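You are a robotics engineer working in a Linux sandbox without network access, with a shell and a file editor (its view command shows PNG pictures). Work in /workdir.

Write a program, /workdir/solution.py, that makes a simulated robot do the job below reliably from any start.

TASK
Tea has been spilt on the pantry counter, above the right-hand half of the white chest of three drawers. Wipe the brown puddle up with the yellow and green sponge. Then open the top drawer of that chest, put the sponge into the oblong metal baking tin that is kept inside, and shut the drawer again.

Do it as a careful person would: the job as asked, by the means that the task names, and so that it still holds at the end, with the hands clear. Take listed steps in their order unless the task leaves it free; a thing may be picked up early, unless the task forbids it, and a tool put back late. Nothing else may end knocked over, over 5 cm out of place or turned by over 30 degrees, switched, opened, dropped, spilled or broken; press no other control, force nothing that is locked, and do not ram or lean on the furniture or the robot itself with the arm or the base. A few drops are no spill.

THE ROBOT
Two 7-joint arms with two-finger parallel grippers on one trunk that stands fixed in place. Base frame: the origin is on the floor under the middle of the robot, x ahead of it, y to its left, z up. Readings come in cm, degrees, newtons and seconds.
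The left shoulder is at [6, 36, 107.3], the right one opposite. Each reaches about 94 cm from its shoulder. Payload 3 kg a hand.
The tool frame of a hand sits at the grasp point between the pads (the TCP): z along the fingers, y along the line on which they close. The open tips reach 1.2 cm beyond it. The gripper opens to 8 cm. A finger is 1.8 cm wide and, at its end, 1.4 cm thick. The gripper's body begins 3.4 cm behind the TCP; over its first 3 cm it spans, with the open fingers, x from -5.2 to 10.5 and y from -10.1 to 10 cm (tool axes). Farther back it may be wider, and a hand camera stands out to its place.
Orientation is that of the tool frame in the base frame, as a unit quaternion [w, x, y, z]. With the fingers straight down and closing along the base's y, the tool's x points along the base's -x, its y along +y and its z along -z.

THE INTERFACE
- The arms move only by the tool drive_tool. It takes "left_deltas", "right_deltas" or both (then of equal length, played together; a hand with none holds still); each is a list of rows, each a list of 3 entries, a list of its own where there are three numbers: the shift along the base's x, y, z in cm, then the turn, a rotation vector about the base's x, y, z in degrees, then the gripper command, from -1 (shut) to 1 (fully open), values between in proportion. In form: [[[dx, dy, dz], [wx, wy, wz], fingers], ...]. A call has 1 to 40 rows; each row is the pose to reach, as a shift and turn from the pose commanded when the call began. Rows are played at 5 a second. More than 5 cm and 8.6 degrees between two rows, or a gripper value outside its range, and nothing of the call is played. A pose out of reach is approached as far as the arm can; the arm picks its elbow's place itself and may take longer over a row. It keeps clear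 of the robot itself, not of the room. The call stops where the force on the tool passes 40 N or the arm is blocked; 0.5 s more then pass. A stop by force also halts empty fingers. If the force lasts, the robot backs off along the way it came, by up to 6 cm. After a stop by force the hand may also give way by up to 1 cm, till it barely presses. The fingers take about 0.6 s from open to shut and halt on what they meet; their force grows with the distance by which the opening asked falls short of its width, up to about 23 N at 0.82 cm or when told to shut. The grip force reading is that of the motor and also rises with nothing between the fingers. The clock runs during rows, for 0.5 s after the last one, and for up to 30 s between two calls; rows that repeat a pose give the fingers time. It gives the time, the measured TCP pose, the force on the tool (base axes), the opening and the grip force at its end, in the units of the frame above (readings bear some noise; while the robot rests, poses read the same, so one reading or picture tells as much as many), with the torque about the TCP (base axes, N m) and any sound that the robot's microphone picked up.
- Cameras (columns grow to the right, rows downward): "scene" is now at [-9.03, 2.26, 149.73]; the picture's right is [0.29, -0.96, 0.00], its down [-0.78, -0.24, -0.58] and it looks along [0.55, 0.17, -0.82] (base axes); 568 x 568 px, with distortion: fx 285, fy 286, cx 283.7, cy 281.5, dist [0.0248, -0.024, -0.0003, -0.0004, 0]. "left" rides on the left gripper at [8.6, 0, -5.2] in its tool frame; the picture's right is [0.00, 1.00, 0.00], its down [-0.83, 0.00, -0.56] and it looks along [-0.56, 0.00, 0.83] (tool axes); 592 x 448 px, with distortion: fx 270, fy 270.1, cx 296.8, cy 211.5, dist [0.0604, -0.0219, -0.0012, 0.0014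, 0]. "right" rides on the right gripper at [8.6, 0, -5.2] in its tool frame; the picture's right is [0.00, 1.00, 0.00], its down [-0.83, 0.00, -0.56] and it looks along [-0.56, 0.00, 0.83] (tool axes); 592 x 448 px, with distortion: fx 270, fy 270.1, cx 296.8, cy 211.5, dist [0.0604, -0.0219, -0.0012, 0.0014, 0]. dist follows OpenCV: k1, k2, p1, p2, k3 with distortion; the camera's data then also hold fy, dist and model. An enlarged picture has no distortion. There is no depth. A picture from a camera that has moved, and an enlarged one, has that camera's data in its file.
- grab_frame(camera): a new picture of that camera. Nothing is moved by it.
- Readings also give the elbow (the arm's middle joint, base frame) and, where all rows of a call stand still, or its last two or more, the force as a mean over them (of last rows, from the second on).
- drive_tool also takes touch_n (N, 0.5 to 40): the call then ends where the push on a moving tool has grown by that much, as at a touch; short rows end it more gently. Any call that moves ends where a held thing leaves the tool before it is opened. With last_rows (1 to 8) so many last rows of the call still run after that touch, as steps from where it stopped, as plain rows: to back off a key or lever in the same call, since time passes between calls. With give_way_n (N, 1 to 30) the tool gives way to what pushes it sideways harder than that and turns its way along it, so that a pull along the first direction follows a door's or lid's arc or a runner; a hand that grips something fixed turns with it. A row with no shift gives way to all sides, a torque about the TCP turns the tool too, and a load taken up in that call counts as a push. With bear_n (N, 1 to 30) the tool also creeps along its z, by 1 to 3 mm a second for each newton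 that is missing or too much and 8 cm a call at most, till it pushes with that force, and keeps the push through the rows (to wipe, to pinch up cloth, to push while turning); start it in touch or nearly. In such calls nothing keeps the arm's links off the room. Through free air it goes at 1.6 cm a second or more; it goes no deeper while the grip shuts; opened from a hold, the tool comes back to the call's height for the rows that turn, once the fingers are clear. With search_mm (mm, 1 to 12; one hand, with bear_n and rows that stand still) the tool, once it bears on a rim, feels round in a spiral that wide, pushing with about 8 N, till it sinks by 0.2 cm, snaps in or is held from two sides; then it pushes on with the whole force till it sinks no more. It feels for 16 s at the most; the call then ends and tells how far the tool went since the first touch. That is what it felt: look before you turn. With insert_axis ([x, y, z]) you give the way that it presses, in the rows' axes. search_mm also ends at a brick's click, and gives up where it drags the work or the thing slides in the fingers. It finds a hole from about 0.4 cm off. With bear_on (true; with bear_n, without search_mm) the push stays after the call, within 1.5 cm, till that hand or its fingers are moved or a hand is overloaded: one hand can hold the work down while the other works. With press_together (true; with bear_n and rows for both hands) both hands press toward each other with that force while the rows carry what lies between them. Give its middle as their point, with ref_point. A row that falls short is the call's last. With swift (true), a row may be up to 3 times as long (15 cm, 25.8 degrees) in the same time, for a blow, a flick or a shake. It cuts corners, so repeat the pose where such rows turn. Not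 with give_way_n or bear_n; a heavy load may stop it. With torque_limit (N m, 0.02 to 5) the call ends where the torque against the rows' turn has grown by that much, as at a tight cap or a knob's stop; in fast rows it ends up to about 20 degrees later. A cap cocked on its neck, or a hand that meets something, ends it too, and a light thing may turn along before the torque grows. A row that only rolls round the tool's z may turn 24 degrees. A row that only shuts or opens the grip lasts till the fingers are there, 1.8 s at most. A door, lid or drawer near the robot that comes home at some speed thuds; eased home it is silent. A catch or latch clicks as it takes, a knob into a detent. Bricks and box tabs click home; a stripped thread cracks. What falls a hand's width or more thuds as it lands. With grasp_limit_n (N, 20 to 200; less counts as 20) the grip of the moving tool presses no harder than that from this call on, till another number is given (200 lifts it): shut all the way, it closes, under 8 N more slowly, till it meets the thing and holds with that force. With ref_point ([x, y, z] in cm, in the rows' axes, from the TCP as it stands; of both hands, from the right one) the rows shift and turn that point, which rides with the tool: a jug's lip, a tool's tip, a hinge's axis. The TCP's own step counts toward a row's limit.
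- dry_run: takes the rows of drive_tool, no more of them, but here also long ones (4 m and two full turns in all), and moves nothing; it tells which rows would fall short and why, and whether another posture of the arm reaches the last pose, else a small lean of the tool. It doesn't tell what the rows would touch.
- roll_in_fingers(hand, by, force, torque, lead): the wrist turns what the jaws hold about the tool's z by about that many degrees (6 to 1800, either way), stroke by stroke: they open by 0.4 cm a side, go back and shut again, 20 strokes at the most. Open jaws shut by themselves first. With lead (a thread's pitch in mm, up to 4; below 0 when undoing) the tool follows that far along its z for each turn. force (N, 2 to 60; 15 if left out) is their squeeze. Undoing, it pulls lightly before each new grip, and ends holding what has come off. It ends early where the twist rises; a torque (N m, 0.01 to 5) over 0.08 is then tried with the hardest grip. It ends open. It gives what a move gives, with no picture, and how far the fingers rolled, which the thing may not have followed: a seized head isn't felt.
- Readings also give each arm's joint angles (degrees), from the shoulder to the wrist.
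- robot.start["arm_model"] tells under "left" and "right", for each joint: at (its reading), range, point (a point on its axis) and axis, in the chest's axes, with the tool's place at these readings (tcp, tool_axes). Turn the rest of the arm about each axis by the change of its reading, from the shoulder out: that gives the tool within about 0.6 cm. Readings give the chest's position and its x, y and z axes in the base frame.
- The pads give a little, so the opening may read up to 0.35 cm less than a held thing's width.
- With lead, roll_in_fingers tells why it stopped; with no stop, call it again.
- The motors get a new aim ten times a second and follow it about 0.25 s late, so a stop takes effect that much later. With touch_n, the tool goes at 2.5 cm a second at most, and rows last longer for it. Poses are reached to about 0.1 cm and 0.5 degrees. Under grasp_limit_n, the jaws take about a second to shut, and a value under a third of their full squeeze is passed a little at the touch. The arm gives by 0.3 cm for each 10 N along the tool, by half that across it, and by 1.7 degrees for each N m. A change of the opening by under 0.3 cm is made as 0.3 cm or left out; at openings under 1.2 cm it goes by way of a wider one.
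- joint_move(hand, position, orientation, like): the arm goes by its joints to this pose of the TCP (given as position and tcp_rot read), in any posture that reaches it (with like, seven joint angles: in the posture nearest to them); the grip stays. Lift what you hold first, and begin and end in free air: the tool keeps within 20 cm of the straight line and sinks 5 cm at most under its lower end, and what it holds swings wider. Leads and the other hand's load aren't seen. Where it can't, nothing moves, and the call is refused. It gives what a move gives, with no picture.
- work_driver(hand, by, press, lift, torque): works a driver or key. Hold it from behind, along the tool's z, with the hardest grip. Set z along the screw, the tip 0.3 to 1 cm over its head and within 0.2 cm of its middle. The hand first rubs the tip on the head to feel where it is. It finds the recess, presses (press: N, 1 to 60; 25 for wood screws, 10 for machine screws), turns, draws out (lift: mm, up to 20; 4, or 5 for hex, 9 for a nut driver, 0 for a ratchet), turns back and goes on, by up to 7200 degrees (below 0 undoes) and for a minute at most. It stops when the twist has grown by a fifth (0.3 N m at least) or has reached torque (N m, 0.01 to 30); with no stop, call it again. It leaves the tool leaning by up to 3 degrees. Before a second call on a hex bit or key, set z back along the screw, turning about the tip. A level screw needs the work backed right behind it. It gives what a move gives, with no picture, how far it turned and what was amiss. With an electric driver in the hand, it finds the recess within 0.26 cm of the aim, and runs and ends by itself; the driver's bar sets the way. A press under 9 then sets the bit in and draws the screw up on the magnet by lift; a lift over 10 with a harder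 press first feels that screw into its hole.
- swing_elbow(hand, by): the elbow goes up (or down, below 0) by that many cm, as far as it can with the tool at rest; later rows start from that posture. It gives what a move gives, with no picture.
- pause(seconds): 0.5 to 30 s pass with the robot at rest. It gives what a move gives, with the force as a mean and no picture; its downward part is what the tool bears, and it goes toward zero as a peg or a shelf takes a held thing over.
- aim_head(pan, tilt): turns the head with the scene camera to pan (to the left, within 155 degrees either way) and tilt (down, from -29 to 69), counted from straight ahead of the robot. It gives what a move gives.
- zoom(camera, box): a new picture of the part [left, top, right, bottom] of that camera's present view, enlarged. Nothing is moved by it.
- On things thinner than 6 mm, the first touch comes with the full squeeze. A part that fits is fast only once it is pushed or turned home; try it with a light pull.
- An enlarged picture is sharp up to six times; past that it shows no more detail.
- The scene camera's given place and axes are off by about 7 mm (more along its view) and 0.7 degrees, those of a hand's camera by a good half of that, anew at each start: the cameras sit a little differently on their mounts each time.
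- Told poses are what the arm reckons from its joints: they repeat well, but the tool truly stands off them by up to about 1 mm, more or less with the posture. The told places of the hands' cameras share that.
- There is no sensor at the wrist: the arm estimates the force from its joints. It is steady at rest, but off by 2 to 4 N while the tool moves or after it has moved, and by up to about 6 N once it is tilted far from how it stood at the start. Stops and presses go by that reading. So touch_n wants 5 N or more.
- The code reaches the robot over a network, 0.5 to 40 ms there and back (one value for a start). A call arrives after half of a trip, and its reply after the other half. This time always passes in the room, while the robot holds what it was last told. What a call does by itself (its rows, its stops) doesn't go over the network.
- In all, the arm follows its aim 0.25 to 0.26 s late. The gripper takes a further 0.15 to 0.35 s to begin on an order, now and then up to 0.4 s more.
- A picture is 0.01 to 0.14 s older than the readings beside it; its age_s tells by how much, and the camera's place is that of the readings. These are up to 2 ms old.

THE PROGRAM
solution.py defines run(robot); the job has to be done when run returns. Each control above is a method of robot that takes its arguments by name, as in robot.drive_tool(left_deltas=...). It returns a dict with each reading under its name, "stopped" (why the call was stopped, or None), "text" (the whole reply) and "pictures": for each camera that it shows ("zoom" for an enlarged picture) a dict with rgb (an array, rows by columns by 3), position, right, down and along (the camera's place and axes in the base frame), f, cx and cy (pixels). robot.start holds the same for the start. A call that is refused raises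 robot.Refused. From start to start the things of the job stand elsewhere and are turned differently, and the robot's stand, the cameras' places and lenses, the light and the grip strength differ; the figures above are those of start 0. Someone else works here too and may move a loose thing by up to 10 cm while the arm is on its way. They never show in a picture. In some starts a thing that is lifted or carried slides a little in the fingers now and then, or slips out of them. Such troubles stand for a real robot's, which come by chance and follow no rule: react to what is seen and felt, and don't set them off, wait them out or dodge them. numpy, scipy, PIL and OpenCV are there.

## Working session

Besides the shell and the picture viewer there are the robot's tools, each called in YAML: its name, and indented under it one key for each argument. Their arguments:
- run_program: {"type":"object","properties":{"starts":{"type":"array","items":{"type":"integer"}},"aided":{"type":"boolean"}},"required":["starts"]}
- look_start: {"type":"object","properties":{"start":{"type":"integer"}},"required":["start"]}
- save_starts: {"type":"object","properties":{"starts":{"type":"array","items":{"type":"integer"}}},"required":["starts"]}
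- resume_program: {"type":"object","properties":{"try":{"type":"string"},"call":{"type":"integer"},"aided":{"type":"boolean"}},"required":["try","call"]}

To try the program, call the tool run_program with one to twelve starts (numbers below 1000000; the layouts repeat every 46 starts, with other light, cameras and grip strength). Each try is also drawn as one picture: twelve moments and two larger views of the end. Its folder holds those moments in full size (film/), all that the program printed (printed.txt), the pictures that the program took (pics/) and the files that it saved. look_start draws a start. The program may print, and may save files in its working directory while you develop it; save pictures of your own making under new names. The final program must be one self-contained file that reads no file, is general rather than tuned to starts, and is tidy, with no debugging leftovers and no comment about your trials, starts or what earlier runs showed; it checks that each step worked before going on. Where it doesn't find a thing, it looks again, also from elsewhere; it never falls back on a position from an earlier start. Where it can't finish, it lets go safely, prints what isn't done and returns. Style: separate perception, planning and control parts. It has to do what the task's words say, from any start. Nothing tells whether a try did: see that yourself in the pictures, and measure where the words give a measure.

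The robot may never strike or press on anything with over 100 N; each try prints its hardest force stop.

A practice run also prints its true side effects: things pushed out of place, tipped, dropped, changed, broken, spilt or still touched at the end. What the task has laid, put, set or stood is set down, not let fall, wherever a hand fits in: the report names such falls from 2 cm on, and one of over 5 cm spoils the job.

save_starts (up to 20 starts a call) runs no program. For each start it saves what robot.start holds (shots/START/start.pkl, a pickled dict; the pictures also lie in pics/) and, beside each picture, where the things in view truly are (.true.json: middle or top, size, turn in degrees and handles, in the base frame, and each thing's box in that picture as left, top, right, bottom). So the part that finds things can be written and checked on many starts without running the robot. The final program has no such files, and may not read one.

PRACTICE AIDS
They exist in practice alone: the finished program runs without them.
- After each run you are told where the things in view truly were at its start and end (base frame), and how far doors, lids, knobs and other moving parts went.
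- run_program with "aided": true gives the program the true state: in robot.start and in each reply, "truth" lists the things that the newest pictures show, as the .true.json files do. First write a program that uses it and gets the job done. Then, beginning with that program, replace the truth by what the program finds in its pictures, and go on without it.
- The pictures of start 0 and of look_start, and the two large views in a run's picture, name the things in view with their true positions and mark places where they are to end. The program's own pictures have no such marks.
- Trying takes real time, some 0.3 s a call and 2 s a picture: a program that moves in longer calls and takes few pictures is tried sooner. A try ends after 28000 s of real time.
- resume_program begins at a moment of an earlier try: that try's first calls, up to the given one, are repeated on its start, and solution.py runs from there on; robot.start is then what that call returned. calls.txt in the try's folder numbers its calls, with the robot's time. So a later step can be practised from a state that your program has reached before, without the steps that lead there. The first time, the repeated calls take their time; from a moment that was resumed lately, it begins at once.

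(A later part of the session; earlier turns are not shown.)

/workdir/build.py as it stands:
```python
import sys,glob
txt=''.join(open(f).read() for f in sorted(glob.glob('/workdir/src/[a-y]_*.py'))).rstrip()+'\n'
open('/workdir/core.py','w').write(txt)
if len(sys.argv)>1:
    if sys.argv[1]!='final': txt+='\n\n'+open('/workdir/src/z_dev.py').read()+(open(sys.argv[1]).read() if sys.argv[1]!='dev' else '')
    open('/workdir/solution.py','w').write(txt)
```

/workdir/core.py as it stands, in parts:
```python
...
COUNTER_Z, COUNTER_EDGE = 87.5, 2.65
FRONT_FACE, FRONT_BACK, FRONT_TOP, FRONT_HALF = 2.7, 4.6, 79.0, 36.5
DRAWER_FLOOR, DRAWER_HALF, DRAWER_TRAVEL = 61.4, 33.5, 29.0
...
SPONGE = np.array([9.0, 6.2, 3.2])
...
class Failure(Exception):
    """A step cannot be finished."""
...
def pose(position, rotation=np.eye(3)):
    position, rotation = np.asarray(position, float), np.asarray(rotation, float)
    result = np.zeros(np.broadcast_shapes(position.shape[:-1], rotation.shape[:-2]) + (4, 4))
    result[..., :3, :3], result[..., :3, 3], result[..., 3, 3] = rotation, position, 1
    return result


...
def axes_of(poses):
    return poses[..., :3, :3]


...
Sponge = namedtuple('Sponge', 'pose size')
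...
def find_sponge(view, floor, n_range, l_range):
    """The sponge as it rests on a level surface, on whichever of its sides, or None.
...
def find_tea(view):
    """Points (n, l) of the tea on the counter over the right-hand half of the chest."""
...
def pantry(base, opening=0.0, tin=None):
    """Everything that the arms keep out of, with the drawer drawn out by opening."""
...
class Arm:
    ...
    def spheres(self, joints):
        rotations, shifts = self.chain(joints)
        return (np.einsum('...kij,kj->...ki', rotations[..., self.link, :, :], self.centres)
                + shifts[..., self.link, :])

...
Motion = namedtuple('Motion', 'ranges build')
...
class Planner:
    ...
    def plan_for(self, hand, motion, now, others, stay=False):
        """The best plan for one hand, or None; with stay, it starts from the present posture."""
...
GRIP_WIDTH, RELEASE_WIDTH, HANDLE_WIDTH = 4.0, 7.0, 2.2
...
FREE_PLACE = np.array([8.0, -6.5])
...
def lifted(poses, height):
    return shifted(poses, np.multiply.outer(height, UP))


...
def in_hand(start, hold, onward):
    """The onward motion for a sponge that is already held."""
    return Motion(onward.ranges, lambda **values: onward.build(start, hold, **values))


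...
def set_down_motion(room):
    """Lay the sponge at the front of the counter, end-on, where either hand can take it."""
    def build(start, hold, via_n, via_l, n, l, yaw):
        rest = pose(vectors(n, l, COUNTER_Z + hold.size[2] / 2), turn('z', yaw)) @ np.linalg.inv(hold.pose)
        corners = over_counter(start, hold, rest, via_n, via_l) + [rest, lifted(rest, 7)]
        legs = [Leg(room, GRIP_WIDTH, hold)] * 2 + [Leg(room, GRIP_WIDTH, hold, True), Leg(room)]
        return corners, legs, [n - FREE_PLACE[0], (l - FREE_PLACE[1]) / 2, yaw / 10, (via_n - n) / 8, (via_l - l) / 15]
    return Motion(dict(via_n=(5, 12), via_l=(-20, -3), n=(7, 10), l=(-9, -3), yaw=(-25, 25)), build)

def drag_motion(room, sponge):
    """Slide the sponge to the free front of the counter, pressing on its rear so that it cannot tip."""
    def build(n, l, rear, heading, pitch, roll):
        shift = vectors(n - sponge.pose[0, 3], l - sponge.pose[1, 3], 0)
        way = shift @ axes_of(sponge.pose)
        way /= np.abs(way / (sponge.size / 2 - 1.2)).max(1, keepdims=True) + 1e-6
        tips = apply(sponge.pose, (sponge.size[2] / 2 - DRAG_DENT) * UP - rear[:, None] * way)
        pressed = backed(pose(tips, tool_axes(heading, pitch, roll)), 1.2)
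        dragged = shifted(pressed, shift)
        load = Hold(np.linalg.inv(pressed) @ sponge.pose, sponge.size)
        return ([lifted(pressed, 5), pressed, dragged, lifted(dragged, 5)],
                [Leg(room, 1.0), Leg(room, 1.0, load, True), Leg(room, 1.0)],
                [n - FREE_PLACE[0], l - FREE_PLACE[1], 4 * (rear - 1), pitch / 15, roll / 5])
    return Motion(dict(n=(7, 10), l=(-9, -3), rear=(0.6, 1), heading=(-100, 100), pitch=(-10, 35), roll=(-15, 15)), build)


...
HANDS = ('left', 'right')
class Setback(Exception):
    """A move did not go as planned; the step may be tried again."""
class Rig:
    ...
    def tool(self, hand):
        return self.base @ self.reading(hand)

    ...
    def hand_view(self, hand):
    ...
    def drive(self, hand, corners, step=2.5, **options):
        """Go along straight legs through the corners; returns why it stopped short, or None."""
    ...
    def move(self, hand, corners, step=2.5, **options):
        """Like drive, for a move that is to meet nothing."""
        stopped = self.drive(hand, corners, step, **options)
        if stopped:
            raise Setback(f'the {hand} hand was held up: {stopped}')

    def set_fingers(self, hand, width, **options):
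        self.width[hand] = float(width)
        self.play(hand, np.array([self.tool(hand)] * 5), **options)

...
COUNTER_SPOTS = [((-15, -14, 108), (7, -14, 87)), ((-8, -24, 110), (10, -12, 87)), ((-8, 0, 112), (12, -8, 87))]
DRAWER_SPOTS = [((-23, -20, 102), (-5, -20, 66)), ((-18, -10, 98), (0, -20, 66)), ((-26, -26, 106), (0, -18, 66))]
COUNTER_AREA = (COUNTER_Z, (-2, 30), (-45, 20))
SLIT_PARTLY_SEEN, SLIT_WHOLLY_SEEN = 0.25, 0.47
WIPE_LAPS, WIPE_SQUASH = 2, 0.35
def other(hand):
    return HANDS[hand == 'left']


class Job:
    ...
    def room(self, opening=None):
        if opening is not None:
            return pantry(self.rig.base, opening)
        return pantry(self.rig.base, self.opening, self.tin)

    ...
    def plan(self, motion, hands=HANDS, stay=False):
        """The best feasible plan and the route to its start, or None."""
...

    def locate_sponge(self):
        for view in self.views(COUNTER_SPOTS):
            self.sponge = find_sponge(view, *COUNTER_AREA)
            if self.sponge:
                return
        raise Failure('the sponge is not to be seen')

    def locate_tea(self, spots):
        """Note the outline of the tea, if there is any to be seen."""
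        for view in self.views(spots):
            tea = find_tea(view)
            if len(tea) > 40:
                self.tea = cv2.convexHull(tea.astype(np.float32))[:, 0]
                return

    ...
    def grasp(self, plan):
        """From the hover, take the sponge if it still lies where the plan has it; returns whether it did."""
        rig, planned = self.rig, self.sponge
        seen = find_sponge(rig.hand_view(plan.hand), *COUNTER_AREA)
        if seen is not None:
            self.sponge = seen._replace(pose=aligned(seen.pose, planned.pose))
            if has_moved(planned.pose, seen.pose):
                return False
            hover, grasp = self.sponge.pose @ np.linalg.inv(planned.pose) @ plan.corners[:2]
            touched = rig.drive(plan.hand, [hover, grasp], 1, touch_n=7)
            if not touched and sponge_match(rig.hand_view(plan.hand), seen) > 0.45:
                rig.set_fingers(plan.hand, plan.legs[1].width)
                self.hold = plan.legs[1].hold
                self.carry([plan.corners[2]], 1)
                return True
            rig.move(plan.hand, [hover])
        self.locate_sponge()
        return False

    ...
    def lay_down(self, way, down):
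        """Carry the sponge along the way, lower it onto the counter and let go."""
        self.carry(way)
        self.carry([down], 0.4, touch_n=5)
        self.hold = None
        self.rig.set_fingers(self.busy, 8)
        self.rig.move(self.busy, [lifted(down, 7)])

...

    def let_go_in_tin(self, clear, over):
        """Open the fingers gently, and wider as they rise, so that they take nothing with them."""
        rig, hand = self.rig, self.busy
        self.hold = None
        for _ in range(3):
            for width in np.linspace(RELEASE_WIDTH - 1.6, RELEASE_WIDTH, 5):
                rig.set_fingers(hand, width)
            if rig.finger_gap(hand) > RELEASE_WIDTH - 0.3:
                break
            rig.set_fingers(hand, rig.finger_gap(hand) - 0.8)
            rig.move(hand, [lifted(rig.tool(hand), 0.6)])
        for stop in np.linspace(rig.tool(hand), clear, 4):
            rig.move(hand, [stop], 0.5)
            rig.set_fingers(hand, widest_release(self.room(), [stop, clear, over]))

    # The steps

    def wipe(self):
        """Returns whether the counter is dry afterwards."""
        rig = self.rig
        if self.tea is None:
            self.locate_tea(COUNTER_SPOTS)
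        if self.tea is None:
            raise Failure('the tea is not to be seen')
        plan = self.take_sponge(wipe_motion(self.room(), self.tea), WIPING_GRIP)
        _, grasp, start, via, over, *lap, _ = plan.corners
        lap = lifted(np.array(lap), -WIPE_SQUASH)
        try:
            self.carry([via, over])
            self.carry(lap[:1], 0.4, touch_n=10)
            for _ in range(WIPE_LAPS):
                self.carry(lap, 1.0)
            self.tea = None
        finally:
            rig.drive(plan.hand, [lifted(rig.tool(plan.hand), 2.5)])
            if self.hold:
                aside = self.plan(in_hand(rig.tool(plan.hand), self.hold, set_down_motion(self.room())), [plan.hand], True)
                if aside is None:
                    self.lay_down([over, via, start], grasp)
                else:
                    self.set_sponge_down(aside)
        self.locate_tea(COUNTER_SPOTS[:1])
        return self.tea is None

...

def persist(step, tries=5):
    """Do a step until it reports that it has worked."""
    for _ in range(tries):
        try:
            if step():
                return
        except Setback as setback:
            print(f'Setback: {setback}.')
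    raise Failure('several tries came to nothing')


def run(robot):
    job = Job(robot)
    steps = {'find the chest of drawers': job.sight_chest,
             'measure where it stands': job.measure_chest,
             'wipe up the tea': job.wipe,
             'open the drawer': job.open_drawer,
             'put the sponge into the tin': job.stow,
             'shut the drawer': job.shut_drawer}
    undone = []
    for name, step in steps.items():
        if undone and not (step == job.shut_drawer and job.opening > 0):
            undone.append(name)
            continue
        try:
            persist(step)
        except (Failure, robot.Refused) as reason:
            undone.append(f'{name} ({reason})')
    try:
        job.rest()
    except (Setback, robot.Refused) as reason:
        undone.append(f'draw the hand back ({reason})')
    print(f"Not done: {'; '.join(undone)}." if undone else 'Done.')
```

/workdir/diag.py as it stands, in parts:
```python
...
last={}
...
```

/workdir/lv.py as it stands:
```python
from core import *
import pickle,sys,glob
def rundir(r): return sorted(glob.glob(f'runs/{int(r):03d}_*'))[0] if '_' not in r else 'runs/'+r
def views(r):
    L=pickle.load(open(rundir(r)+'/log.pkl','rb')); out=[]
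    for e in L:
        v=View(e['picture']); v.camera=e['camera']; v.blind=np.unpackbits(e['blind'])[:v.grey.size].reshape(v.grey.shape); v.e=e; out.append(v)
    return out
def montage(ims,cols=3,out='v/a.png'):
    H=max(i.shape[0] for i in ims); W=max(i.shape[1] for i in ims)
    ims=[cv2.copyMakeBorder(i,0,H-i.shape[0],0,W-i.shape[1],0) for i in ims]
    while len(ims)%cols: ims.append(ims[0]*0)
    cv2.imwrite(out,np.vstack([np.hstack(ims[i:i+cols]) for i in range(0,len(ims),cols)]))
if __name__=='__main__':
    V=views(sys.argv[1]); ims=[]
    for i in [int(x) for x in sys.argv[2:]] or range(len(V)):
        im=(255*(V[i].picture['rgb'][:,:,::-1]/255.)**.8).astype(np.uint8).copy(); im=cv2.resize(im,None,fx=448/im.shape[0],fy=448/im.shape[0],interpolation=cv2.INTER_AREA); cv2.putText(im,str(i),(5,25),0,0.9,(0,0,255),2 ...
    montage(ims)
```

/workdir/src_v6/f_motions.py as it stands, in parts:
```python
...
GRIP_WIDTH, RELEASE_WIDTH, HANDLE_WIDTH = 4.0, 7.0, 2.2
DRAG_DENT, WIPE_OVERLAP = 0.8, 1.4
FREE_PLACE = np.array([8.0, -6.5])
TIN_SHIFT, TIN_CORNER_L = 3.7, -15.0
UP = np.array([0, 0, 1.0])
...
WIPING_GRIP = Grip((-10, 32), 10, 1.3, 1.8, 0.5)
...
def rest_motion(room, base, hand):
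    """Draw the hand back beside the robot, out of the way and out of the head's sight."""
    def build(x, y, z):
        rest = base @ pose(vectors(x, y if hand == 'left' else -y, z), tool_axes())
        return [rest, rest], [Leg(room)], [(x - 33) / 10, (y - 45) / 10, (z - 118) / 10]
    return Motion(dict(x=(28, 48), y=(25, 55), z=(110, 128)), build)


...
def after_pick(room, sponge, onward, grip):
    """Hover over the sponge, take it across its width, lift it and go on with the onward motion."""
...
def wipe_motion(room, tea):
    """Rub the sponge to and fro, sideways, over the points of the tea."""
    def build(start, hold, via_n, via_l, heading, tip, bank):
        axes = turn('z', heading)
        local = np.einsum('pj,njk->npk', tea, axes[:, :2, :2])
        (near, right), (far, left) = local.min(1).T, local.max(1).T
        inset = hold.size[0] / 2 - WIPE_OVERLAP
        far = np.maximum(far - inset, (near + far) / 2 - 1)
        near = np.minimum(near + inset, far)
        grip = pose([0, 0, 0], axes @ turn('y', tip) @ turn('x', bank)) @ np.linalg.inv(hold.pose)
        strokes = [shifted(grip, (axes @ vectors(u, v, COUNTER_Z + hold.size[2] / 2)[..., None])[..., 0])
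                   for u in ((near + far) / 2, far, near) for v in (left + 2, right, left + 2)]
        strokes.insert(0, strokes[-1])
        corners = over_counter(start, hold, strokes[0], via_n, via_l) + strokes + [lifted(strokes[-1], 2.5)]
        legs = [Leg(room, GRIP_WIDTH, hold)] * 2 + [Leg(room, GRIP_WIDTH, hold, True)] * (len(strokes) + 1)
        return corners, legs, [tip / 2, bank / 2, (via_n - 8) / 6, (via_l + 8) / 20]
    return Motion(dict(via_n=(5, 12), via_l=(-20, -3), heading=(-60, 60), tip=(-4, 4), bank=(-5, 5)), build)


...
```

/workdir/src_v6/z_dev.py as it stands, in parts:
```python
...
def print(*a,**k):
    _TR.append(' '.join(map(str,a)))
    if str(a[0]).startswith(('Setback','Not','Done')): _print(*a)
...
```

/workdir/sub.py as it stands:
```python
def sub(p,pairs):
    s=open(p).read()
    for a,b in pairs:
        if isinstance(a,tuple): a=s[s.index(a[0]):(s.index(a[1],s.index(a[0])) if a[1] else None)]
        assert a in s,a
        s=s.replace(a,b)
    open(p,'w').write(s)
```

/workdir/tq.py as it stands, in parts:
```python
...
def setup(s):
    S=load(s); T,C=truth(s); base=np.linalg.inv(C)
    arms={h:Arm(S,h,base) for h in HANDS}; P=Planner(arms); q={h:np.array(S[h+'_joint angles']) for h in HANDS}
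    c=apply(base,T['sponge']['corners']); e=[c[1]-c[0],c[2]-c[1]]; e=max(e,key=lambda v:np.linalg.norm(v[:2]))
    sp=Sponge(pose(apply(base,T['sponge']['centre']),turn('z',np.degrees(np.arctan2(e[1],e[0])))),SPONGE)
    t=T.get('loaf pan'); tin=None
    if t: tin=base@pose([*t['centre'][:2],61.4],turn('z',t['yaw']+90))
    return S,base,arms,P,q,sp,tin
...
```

```bash
cd /workdir && export OMP_NUM_THREADS=1 && python3 - <<'E'
from sub import sub
sub('src/f_motions.py',[
("DRAG_DENT, WIPE_OVERLAP = 0.8, 1.4","DRAG_DENT, WIPE_OVERLAP = 0.8, 2.0"),
("TIN_SHIFT, TIN_CORNER_L = 3.7, -15.0","TIN_SHIFT, TIN_CORNER_L = 3.5, -15.0"),
("def build(start, hold, via_n, via_l, heading, tip, bank):","def build(start, hold, via_n, via_l, heading, tip, bank, overlap):"),
("inset = hold.size[0] / 2 - WIPE_OVERLAP","inset = hold.size[0] / 2 - overlap"),
("[tip / 2, bank / 2, (via_n - 8) / 6, (via_l + 8) / 20]","[tip / 2, bank / 2, (via_n - 8) / 6, (via_l + 8) / 20, 6 * (WIPE_OVERLAP - overlap)]"),
("    return Motion(dict(via_n=(5, 12), via_l=(-20, -3), heading=(-60, 60), tip=(-4, 4), bank=(-5, 5)), build)",
 "    return Motion(dict(via_n=(5, 12), via_l=(-20, -3), heading=(-60, 60), tip=(-4, 4), bank=(-5, 5),\n                       overlap=(1.1, WIPE_OVERLAP)), build)"),
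])
E
python3 build.py dev; cat > wp.py <<'E'
from diag import *
import multiprocessing as mp
from lv import views
V=views('037_start1312'); tea=max((find_tea(v) for v in V[1:4]),key=len); tea=cv2.convexHull(tea.astype(np.float32))[:,0]
def one(s):
    S,base,arms,P,q,sp,tin=setup(s); room=pantry(base); out=''
    for h in HANDS: q[h]=P.plan_for(h,rest_motion(room,base,h),q[h],arms[other[h]].spheres(q[other[h]])).joints
    for name,S_ in (('start',sp),('free',Sponge(pose([8,-6.5,89.1]),SPONGE))):
      m=after_pick(room,S_,wipe_motion(room,tea),WIPING_GRIP); out+='%d %s'%(s,name)
      for h in HANDS:
        o=arms[other[h]].spheres(q[other[h]]); t=time.time(); p=P.plan_for(h,m,q[h],o); v=dict(zip(m.ranges,last['v'][0]))
        out+=' | %-5s %s %4.0f max %.1f head %3.0f overlap %.1f %.0fs'%(h,'ok ' if p else 'NO ',(last['d']**2).sum(),np.abs(last['d']).max(),v['heading'],v['overlap'],time.time()-t)
      out+='\n'
    return out
if __name__=='__main__':
    print(tea.min(0),tea.max(0))
    with mp.Pool(2) as p: print(''.join(p.map(one,[int(x) for x in sys.argv[1:]],1)))
E
time python3 wp.py 0 6 28 10 23 2
```

```text
[  5.25 -21.35] [ 15.15 -14.45]
0 start | left  NO   809 max 11.3 head -19 overlap 1.3 17s | right ok    19 max 1.6 head   2 overlap 1.8 13s
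0 free | left  NO  22335 max 80.0 head  -4 overlap 1.8 17s | right ok    17 max 1.6 head   2 overlap 1.9 12s
6 start | left  NO   282 max 10.7 head -10 overlap 1.6 14s | right NO   420 max 12.6 head  -4 overlap 1.7 16s
6 free | left  ok    46 max 2.2 head -10 overlap 1.6 13s | right ok    91 max 5.7 head -13 overlap 1.3 13s
28 start | left  ok    50 max 2.2 head -11 overlap 1.6 14s | right NO   143 max 8.9 head -10 overlap 1.2 14s
28 free | left  ok    46 max 2.2 head -10 overlap 1.7 13s | right ok    93 max 6.1 head -13 overlap 1.4 12s
10 start | left  ok    25 max 1.7 head  -2 overlap 1.9 13s | right ok    13 max 1.4 head   7 overlap 1.9 14s
10 free | left  ok    26 max 1.8 head  -1 overlap 1.9 13s | right ok    13 max 1.3 head   6 overlap 1.9 12s
23 start | left  ok    15 max 1.3 head  13 overlap 1.9 15s | right ok    25 max 1.6 head  -0 overlap 1.9 14s
23 free | left  ok    11 max 1.2 head  10 overlap 1.9 14s | right ok    19 max 1.6 head  -0 overlap 1.9 12s
2 start | left  NO  12539 max 80.0 head  15 overlap 1.8 16s | right ok    11 max 1.2 head  11 overlap 1.9 13s
2 free | left  NO  10373 max 80.0 head   8 overlap 1.6 16s | right ok    11 max 1.2 head  11 overlap 1.9 12s

real	2m48.800s
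user	5m29.101s
sys	0m1.743s
```

```bash
cd /workdir && python3 - <<'E'
import ast,re
src=open('core.py').read(); t=ast.parse(src)
names=set()
for n in ast.walk(t):
    if isinstance(n,(ast.FunctionDef,ast.ClassDef)): names.add(n.name)
for n in t.body:
    if isinstance(n,ast.Assign):
        for x in ast.walk(n.targets[0]):
            if isinstance(x,ast.Name): names.add(x.id)
print('unused',[n for n in names if len(re.findall(r'\b%s\b'%n,src))<2])
for f in ast.walk(t):
    if isinstance(f,ast.FunctionDef):
        st={x.id for x in ast.walk(f) if isinstance(x,ast.Name) and isinstance(x.ctx,ast.Store)}|{a.arg for a in f.args.args}
        ld={x.id for x in ast.walk(f) if isinstance(x,ast.Name) and isinstance(x.ctx,ast.Load)}
        if st-ld-{'_','self'}: print(f.name,st-ld-{'_','self'})
print([(i+1,len(l)) for i,l in enumerate(src.split('\n')) if len(l)>118],len(src.split('\n')))
E
```

```text
unused ['run']
[(820, 119), (837, 122), (941, 121), (1340, 123)] 1488
```

```bash
cd /workdir && export OMP_NUM_THREADS=1 && python3 - <<'E'
from sub import sub
sub('src/h_job.py',[
("COUNTER_AREA = (COUNTER_Z, (-2, 30), (-45, 20))\n",""),
(("    def locate_sponge(self):","    def locate_tea"),
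'''    def sponge_in(self, view):
        """The sponge on the counter or else on the floor of the open drawer, or None."""
        sponge = find_sponge(view, COUNTER_Z, (-2, 30), (-45, 20))
        if sponge is None and self.opening > 0:
            return find_sponge(view, DRAWER_FLOOR, (FRONT_BACK - self.opening - 1, 15), (-DRAWER_HALF - 1, -5))
        return sponge

    def locate_sponge(self):
        for view in self.views(COUNTER_SPOTS + (DRAWER_SPOTS if self.opening > 0 else [])):
            self.sponge = self.sponge_in(view)
            if self.sponge:
                return
        raise Failure('the sponge is not to be seen')

'''),
("seen = find_sponge(rig.hand_view(plan.hand), *COUNTER_AREA)","seen = self.sponge_in(rig.hand_view(plan.hand))"),
('"""Carry the sponge along the way, lower it onto the counter and let go."""','"""Carry the sponge along the way, lower it until it rests and let go."""'),
("    def let_go_in_tin(self",'''    def let_go_safely(self):
        """Lower a sponge that is still held onto whatever lies under it, and let go."""
        if self.hold:
            self.hold, start = None, self.rig.tool(self.busy)
            self.rig.drive(self.busy, [lifted(start, DRAWER_FLOOR - start[2, 3])], 0.4, touch_n=5)
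            self.rig.set_fingers(self.busy, RELEASE_WIDTH)
            self.rig.drive(self.busy, [lifted(start, 3)])

    def let_go_in_tin(self'''),
("    # The steps\n\n",'''    # The steps

    def persist(self, step, tries=5):
        """Do a step until it reports that it has worked."""
        for _ in range(tries):
            try:
                if step():
                    return
            except Setback as setback:
                print(f'Setback: {setback}.')
            finally:
                self.let_go_safely()
        raise Failure('several tries came to nothing')

'''),
(("def persist(step, tries=5):","def run(robot)"),""),
("            persist(step)\n","            job.persist(step)\n"),
("                aside = self.plan(in_hand(rig.tool(plan.hand), self.hold, set_down_motion(self.room())), [plan.hand], True)\n",
 "                onward = in_hand(rig.tool(plan.hand), self.hold, set_down_motion(self.room()))\n                aside = self.plan(onward, [plan.hand], stay=True)\n"),
])
sub('src/f_motions.py',[
("        return corners, legs, [n - FREE_PLACE[0], (l - FREE_PLACE[1]) / 2, yaw / 10, (via_n - n) / 8, (via_l - l) / 15]",
 "        return corners, legs, [n - FREE_PLACE[0], (l - FREE_PLACE[1]) / 2, yaw / 10,\n                               (via_n - n) / 8, (via_l - l) / 15]"),
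("heading=(-100, 100), pitch=(-10, 35), roll=(-15, 15)), build)","heading=(-100, 100), pitch=(-10, 35),\n                       roll=(-15, 15)), build)"),
])
E
sed -n 941p core.py; tail -28 src/h_job.py; cat > x8.py <<'E'


def experiment(robot):
    job=Job(robot)
    for step in job.sight_chest, job.measure_chest, job.open_drawer: job.persist(step)
    carry=Job.carry; state={'n':0}
    def faulty(self,corners,step=2.0,**o):
        if state['n']==0:
            state['n']=1; carry(self,corners,step,**o); raise Setback('made-up hold-up after the lift')
        if state['n']==1 and o.get('touch_n')==9:
            state['n']=2; t=self.rig.tool(self.busy)
            self.rig.move(self.busy,[pose([-16,-21,t[2,3]],axes_of(t)),pose([-16,-21,83],axes_of(t))]); self.rig.set_fingers(self.busy,8); self.rig.move(self.busy,[t])
            self.hold=None; raise Setback('made-up slip')
        return carry(self,corners,step,**o)
    Job.carry=faulty
    job.persist(job.stow); print('Done')
E
python3 build.py x8.py; cat hH.py | head -40
```

```text
        legs = [Leg(rooms(opening), 0, touching=True), Leg(rooms(0)[:1], 0)] + [Leg(rooms(wanted), 0, touching=True)] * 2
            self.opening = max(home[0, 3] - rig.tool(plan.hand)[0, 3], 0)
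        finally:
            rig.drive(plan.hand, [shifted(rig.tool(plan.hand), place_of(away) - place_of(home))])
        return self.measure_opening(COUNTER_SPOTS[:1] + DRAWER_SPOTS) < 0.6


def run(robot):
    job = Job(robot)
    steps = {'find the chest of drawers': job.sight_chest,
             'measure where it stands': job.measure_chest,
             'wipe up the tea': job.wipe,
             'open the drawer': job.open_drawer,
             'put the sponge into the tin': job.stow,
             'shut the drawer': job.shut_drawer}
    undone = []
    for name, step in steps.items():
        if undone and not (step == job.shut_drawer and job.opening > 0):
            undone.append(name)
            continue
        try:
            job.persist(step)
        except (Failure, robot.Refused) as reason:
            undone.append(f'{name} ({reason})')
    try:
        job.rest()
    except (Setback, robot.Refused) as reason:
        undone.append(f'draw the hand back ({reason})')
    print(f"Not done: {'; '.join(undone)}." if undone else 'Done.')
from tq import *
S,base,arms,P,q,sp,tin=setup(16); W=13.0; print(free_travel(base), tin[:3,3])
tin=shifted(tin,[-W,0,0]); room=pantry(base,W,tin)[1:]
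rng=np.random.default_rng(int(sys.argv[1])); N=1500
leg=Leg(room,3.2)
def gap(T): return hand_gaps(T[:,None],leg)[:,0,:-1].min(1)
T=pose(np.c_[rng.uniform(-8,-2,N*8),rng.uniform(-22,-12,N*8),rng.uniform(80,95,N*8)],tool_axes(rng.uniform(-100,100,N*8),rng.uniform(0,75,N*8))@turn('z',rng.uniform(-180,180,N*8)))
T=T[gap(T)>0.3][:N]; N=len(T)
obj=lambda T:np.where(T[:,2,3]>82,np.minimum(T[:,0,3],-2),T[:,0,3])-1.0*np.abs(T[:,2,3]-70)-np.maximum(np.abs(T[:,1,3]+20)-7,0)
for it in range(2500):
    temp=0.5*(1-it/2500)+0.02
    s=rng.choice([0.15,0.4],N)[:,None]
    U=pose(place_of(T)+rng.normal(0,1,(N,3))*s,Rotation.from_rotvec(rng.normal(0,4,(N,3))*s,degrees=True).as_matrix()@axes_of(T))
    ok=(gap(U)>0.3)&(obj(U)-obj(T)>temp*np.log(rng.random(N)))
    T[ok]=U[ok]
o=obj(T)
for i in np.argsort(-o)[[0,1,2,3,5,10,20,40,80,160,320]]: print('%.1f'%o[i],place_of(T[i]).round(1),'z',T[i,:3,2].round(2),'x',T[i,:3,0].round(2),'y',T[i,:3,1].round(2),'cam',apply(T[i],[8.6,0,-6]).round(1))
```

run_program:
  starts: [1114,921]
  aided: true

```text
start 1114: the program ran to its end; ended at 666 s after 262 calls; force stops 0; side effects: spare sponge was dropped, not set down; sponge was let fall 18 cm into its place; picture: runs/038_start1114/film.png
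truly, at the start (base frame, cm): sponge middle [66.0, 14.5, 89.1]; top pantry drawer middle [71.0, 21.7, 67.0], slid to 0.0 (shut 0.0, open 29.6); loaf pan middle [92.9, 12.6, 64.4], turned -135.0 degrees; black tea box middle [54.4, 38.1, 90.3], turned -130.0 degrees; wooden tray middle [59.5, 40.5, 90.4], turned -135.0 degrees; lemon tea box middle [62.0, 45.8, 90.3], turned -133.0 degrees; chai tea box middle [47.7, 44.8, 90.3], turned -136.0 degrees; kettle switch middle [79.3, 23.6, 91.3], turned to 0.0 degrees (shut 0.0, open 14.0); mint tea box middle [55.3, 52.5, 90.3], turned -139.0 degrees; kettle plug middle [88.4, 44.6, 103.0], turned -45.0 degrees; kettle lid middle [89.8, 20.5, 109.0], turned to -0.0 degrees (shut 0.0, open 82.0); kettle middle [87.8, 18.5, 98.9], turned -135.0 degrees; kettle cord middle [91.4, 31.2, 89.7]; kettle base middle [90.0, 20.7, 88.6], turned -135.0 degrees
truly, at the end (base frame, cm): sponge middle [63.4, -14.6, 63.0]; top pantry drawer middle [51.6, 2.3, 67.0], slid to 27.49 (shut 0.0, open 29.6); loaf pan middle [73.5, -6.9, 64.4], turned -135.0 degrees; chai tea box middle [47.7, 44.8, 90.3], turned -136.0 degrees; black tea box middle [54.4, 38.1, 90.3], turned -130.0 degrees; mint tea box middle [55.3, 52.5, 90.3], turned -139.0 degrees; garlic bulb middle [56.1, -9.5, 62.5], turned -56.0 degrees; garlic bulb middle [58.5, -3.3, 62.8], turned -41.0 degrees; wooden tray middle [59.5, 40.5, 90.4], turned -135.0 degrees; lemon tea box middle [62.0, 45.8, 90.3], turned -133.0 degrees; peppermint box middle [48.8, -1.1, 64.9], turned -45.0 degrees; garlic bulb middle [64.1, 3.0, 62.9], turned -48.0 degrees; peppermint box middle [54.5, 4.1, 64.9], turned -48.0 degrees; peppermint box middle [59.9, 9.5, 64.9], turned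 -45.0 degrees; microwave door middle [80.9, -51.8, 98.7], turned to 0.0 degrees (shut 0.0, open 95.0); kettle switch middle [79.3, 23.6, 91.3], turned to 0.0 degrees (shut 0.0, open 14.0)
truly, parts that move: top pantry drawer slides from 0 (shut) to 296 (open) mm: 0 at the start, 0 to 274.9 on the way, 274.9 at the end; kettle switch turns from 0 (shut) to 14 (open) degrees: 0 at the start, 0 to 0 on the way, 0 at the end; kettle lid turns from 0 (shut) to 82 (open) degrees: -0 at the start, -0 to -0 on the way, -0 at the end; microwave timer dial turns from 0 (shut) to 180 (open) degrees: 0 at the start, 0 to 0 on the way, 0 at the end; microwave start button slides from 0 (shut) to 3 (open) mm: -0 at the start, -0 to -0 on the way, -0 at the end; microwave stop button slides from 0 (shut) to 3 (open) mm: -0 at the start, -0 to -0 on the way, -0 at the end; microwave door turns from 0 (shut) to 95 (open) degrees: 0 at the start, 0 to 0 on the way, 0 at the end; rice cooker cook button slides from 0 (shut) to 3 (open) mm: -0 at the start, -0 to -0 on the way, -0 at the end
Setback: made-up hold-up after the lift.
Setback: made-up slip.
: globals().get('experiment',_run)(Proxy(robot))
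         ~~~~~~~~~~~~~~~~~~~~~~~~~~~~~~~~^^^^^^^^^^^^^^
  File "solution.py", line 1576, in experiment
    job.persist(job.stow); print('Done')
    ~~~~~~~~~~~^^^^^^^^^^
  File "solution.py", line 1341, in persist
    if step():
       ~~~~^^
  File "solution.py", line 1444, in stow
    plan = self.take_sponge(stow_motion(self.room(), self.tin), STOWING_GRIP)
  File "solution.py", line 1254, in take_sponge
    raise Failure('neither hand finds a way to take the sponge there')
<run_path>.Failure: neither hand finds a way to take the sponge there

start 921: the program ran to its end; ended at 647 s after 265 calls; force stops 0; side effects: spare sponge was dropped, not set down; spare sponge was laid on the spill, not wiped over it; sponge was let fall 19 cm into its place; picture: runs/038_start921/film.png
truly, at the start (base frame, cm): sponge middle [57.6, -66.2, 89.1]; top pantry drawer middle [65.5, -59.9, 67.0], slid to 0.0 (shut 0.0, open 29.6); loaf pan middle [74.5, -81.9, 64.4], turned 180.0 degrees; chai tea box middle [65.4, -27.0, 90.3], turned 179.0 degrees; black tea box middle [65.4, -36.5, 90.3], turned -175.0 degrees
truly, at the end (base frame, cm): sponge middle [34.6, -80.0, 63.0]; top pantry drawer middle [36.7, -59.9, 67.0], slid to 28.82 (shut 0.0, open 29.6); loaf pan middle [45.7, -81.8, 64.4], turned 180.0 degrees; garlic bulb middle [31.5, -71.4, 62.5], turned -101.0 degrees; garlic bulb middle [37.6, -68.7, 62.8], turned -86.0 degrees; garlic bulb middle [46.1, -68.2, 62.9], turned -93.0 degrees; peppermint box middle [32.3, -60.3, 64.9], turned -90.0 degrees; peppermint box middle [40.1, -60.7, 64.9], turned -93.0 degrees; peppermint box middle [47.7, -60.7, 64.9], turned -90.0 degrees; microwave door middle [20.5, -118.8, 98.7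], turned to 0.0 degrees (shut 0.0, open 95.0); kettle switch middle [72.7, -64.4, 91.3], turned to 0.0 degrees (shut 0.0, open 14.0); kettle middle [75.1, -74.0, 98.9], turned 180.0 degrees; rooibos box middle [32.2, -51.2, 64.9], turned -89.0 degrees; rooibos box middle [39.7, -51.1, 64.9], turned -91.0 degrees; rooibos box middle [47.6, -50.9, 64.9], turned -87.0 degrees; kettle base middle [78.3, -74.0, 88.6], turned 180.0 degrees
truly, parts that move: top pantry drawer slides from 0 (shut) to 296 (open) mm: 0 at the start, 0 to 288.2 on the way, 288.2 at the end; kettle switch turns from 0 (shut) to 14 (open) degrees: 0 at the start, 0 to 0 on the way, 0 at the end; kettle lid turns from 0 (shut) to 82 (open) degrees: -0 at the start, -0 to -0 on the way, -0 at the end; rice cooker cook button slides from 0 (shut) to 3 (open) mm: -0 at the start, -0 to -0 on the way, -0 at the end; toaster browning dial turns from 0 (shut) to 250 (open) degrees: 100 at the start, 100 to 100 on the way, 100 at the end; rice cooker stop button slides from 0 (shut) to 3 (open) mm: -0 at the start, -0 to -0 on the way, -0 at the end; middle pantry drawer slides from 0 (shut) to 296 (open) mm: 0 at the start, 0 to 0 on the way, 0 at the end; baking cupboard door turns from 0 (shut) to 105 (open) degrees: 0 at the start, 0 to 0 on the way, 0 at the end
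Setback: made-up hold-up after the lift.
Setback: made-up slip.
: globals().get('experiment',_run)(Proxy(robot))
         ~~~~~~~~~~~~~~~~~~~~~~~~~~~~~~~~^^^^^^^^^^^^^^
  File "solution.py", line 1576, in experiment
    job.persist(job.stow); print('Done')
    ~~~~~~~~~~~^^^^^^^^^^
  File "solution.py", line 1341, in persist
    if step():
       ~~~~^^
  File "solution.py", line 1444, in stow
    plan = self.take_sponge(stow_motion(self.room(), self.tin), STOWING_GRIP)
  File "solution.py", line 1254, in take_sponge
    raise Failure('neither hand finds a way to take the sponge there')
<run_path>.Failure: neither hand finds a way to take the sponge there
```

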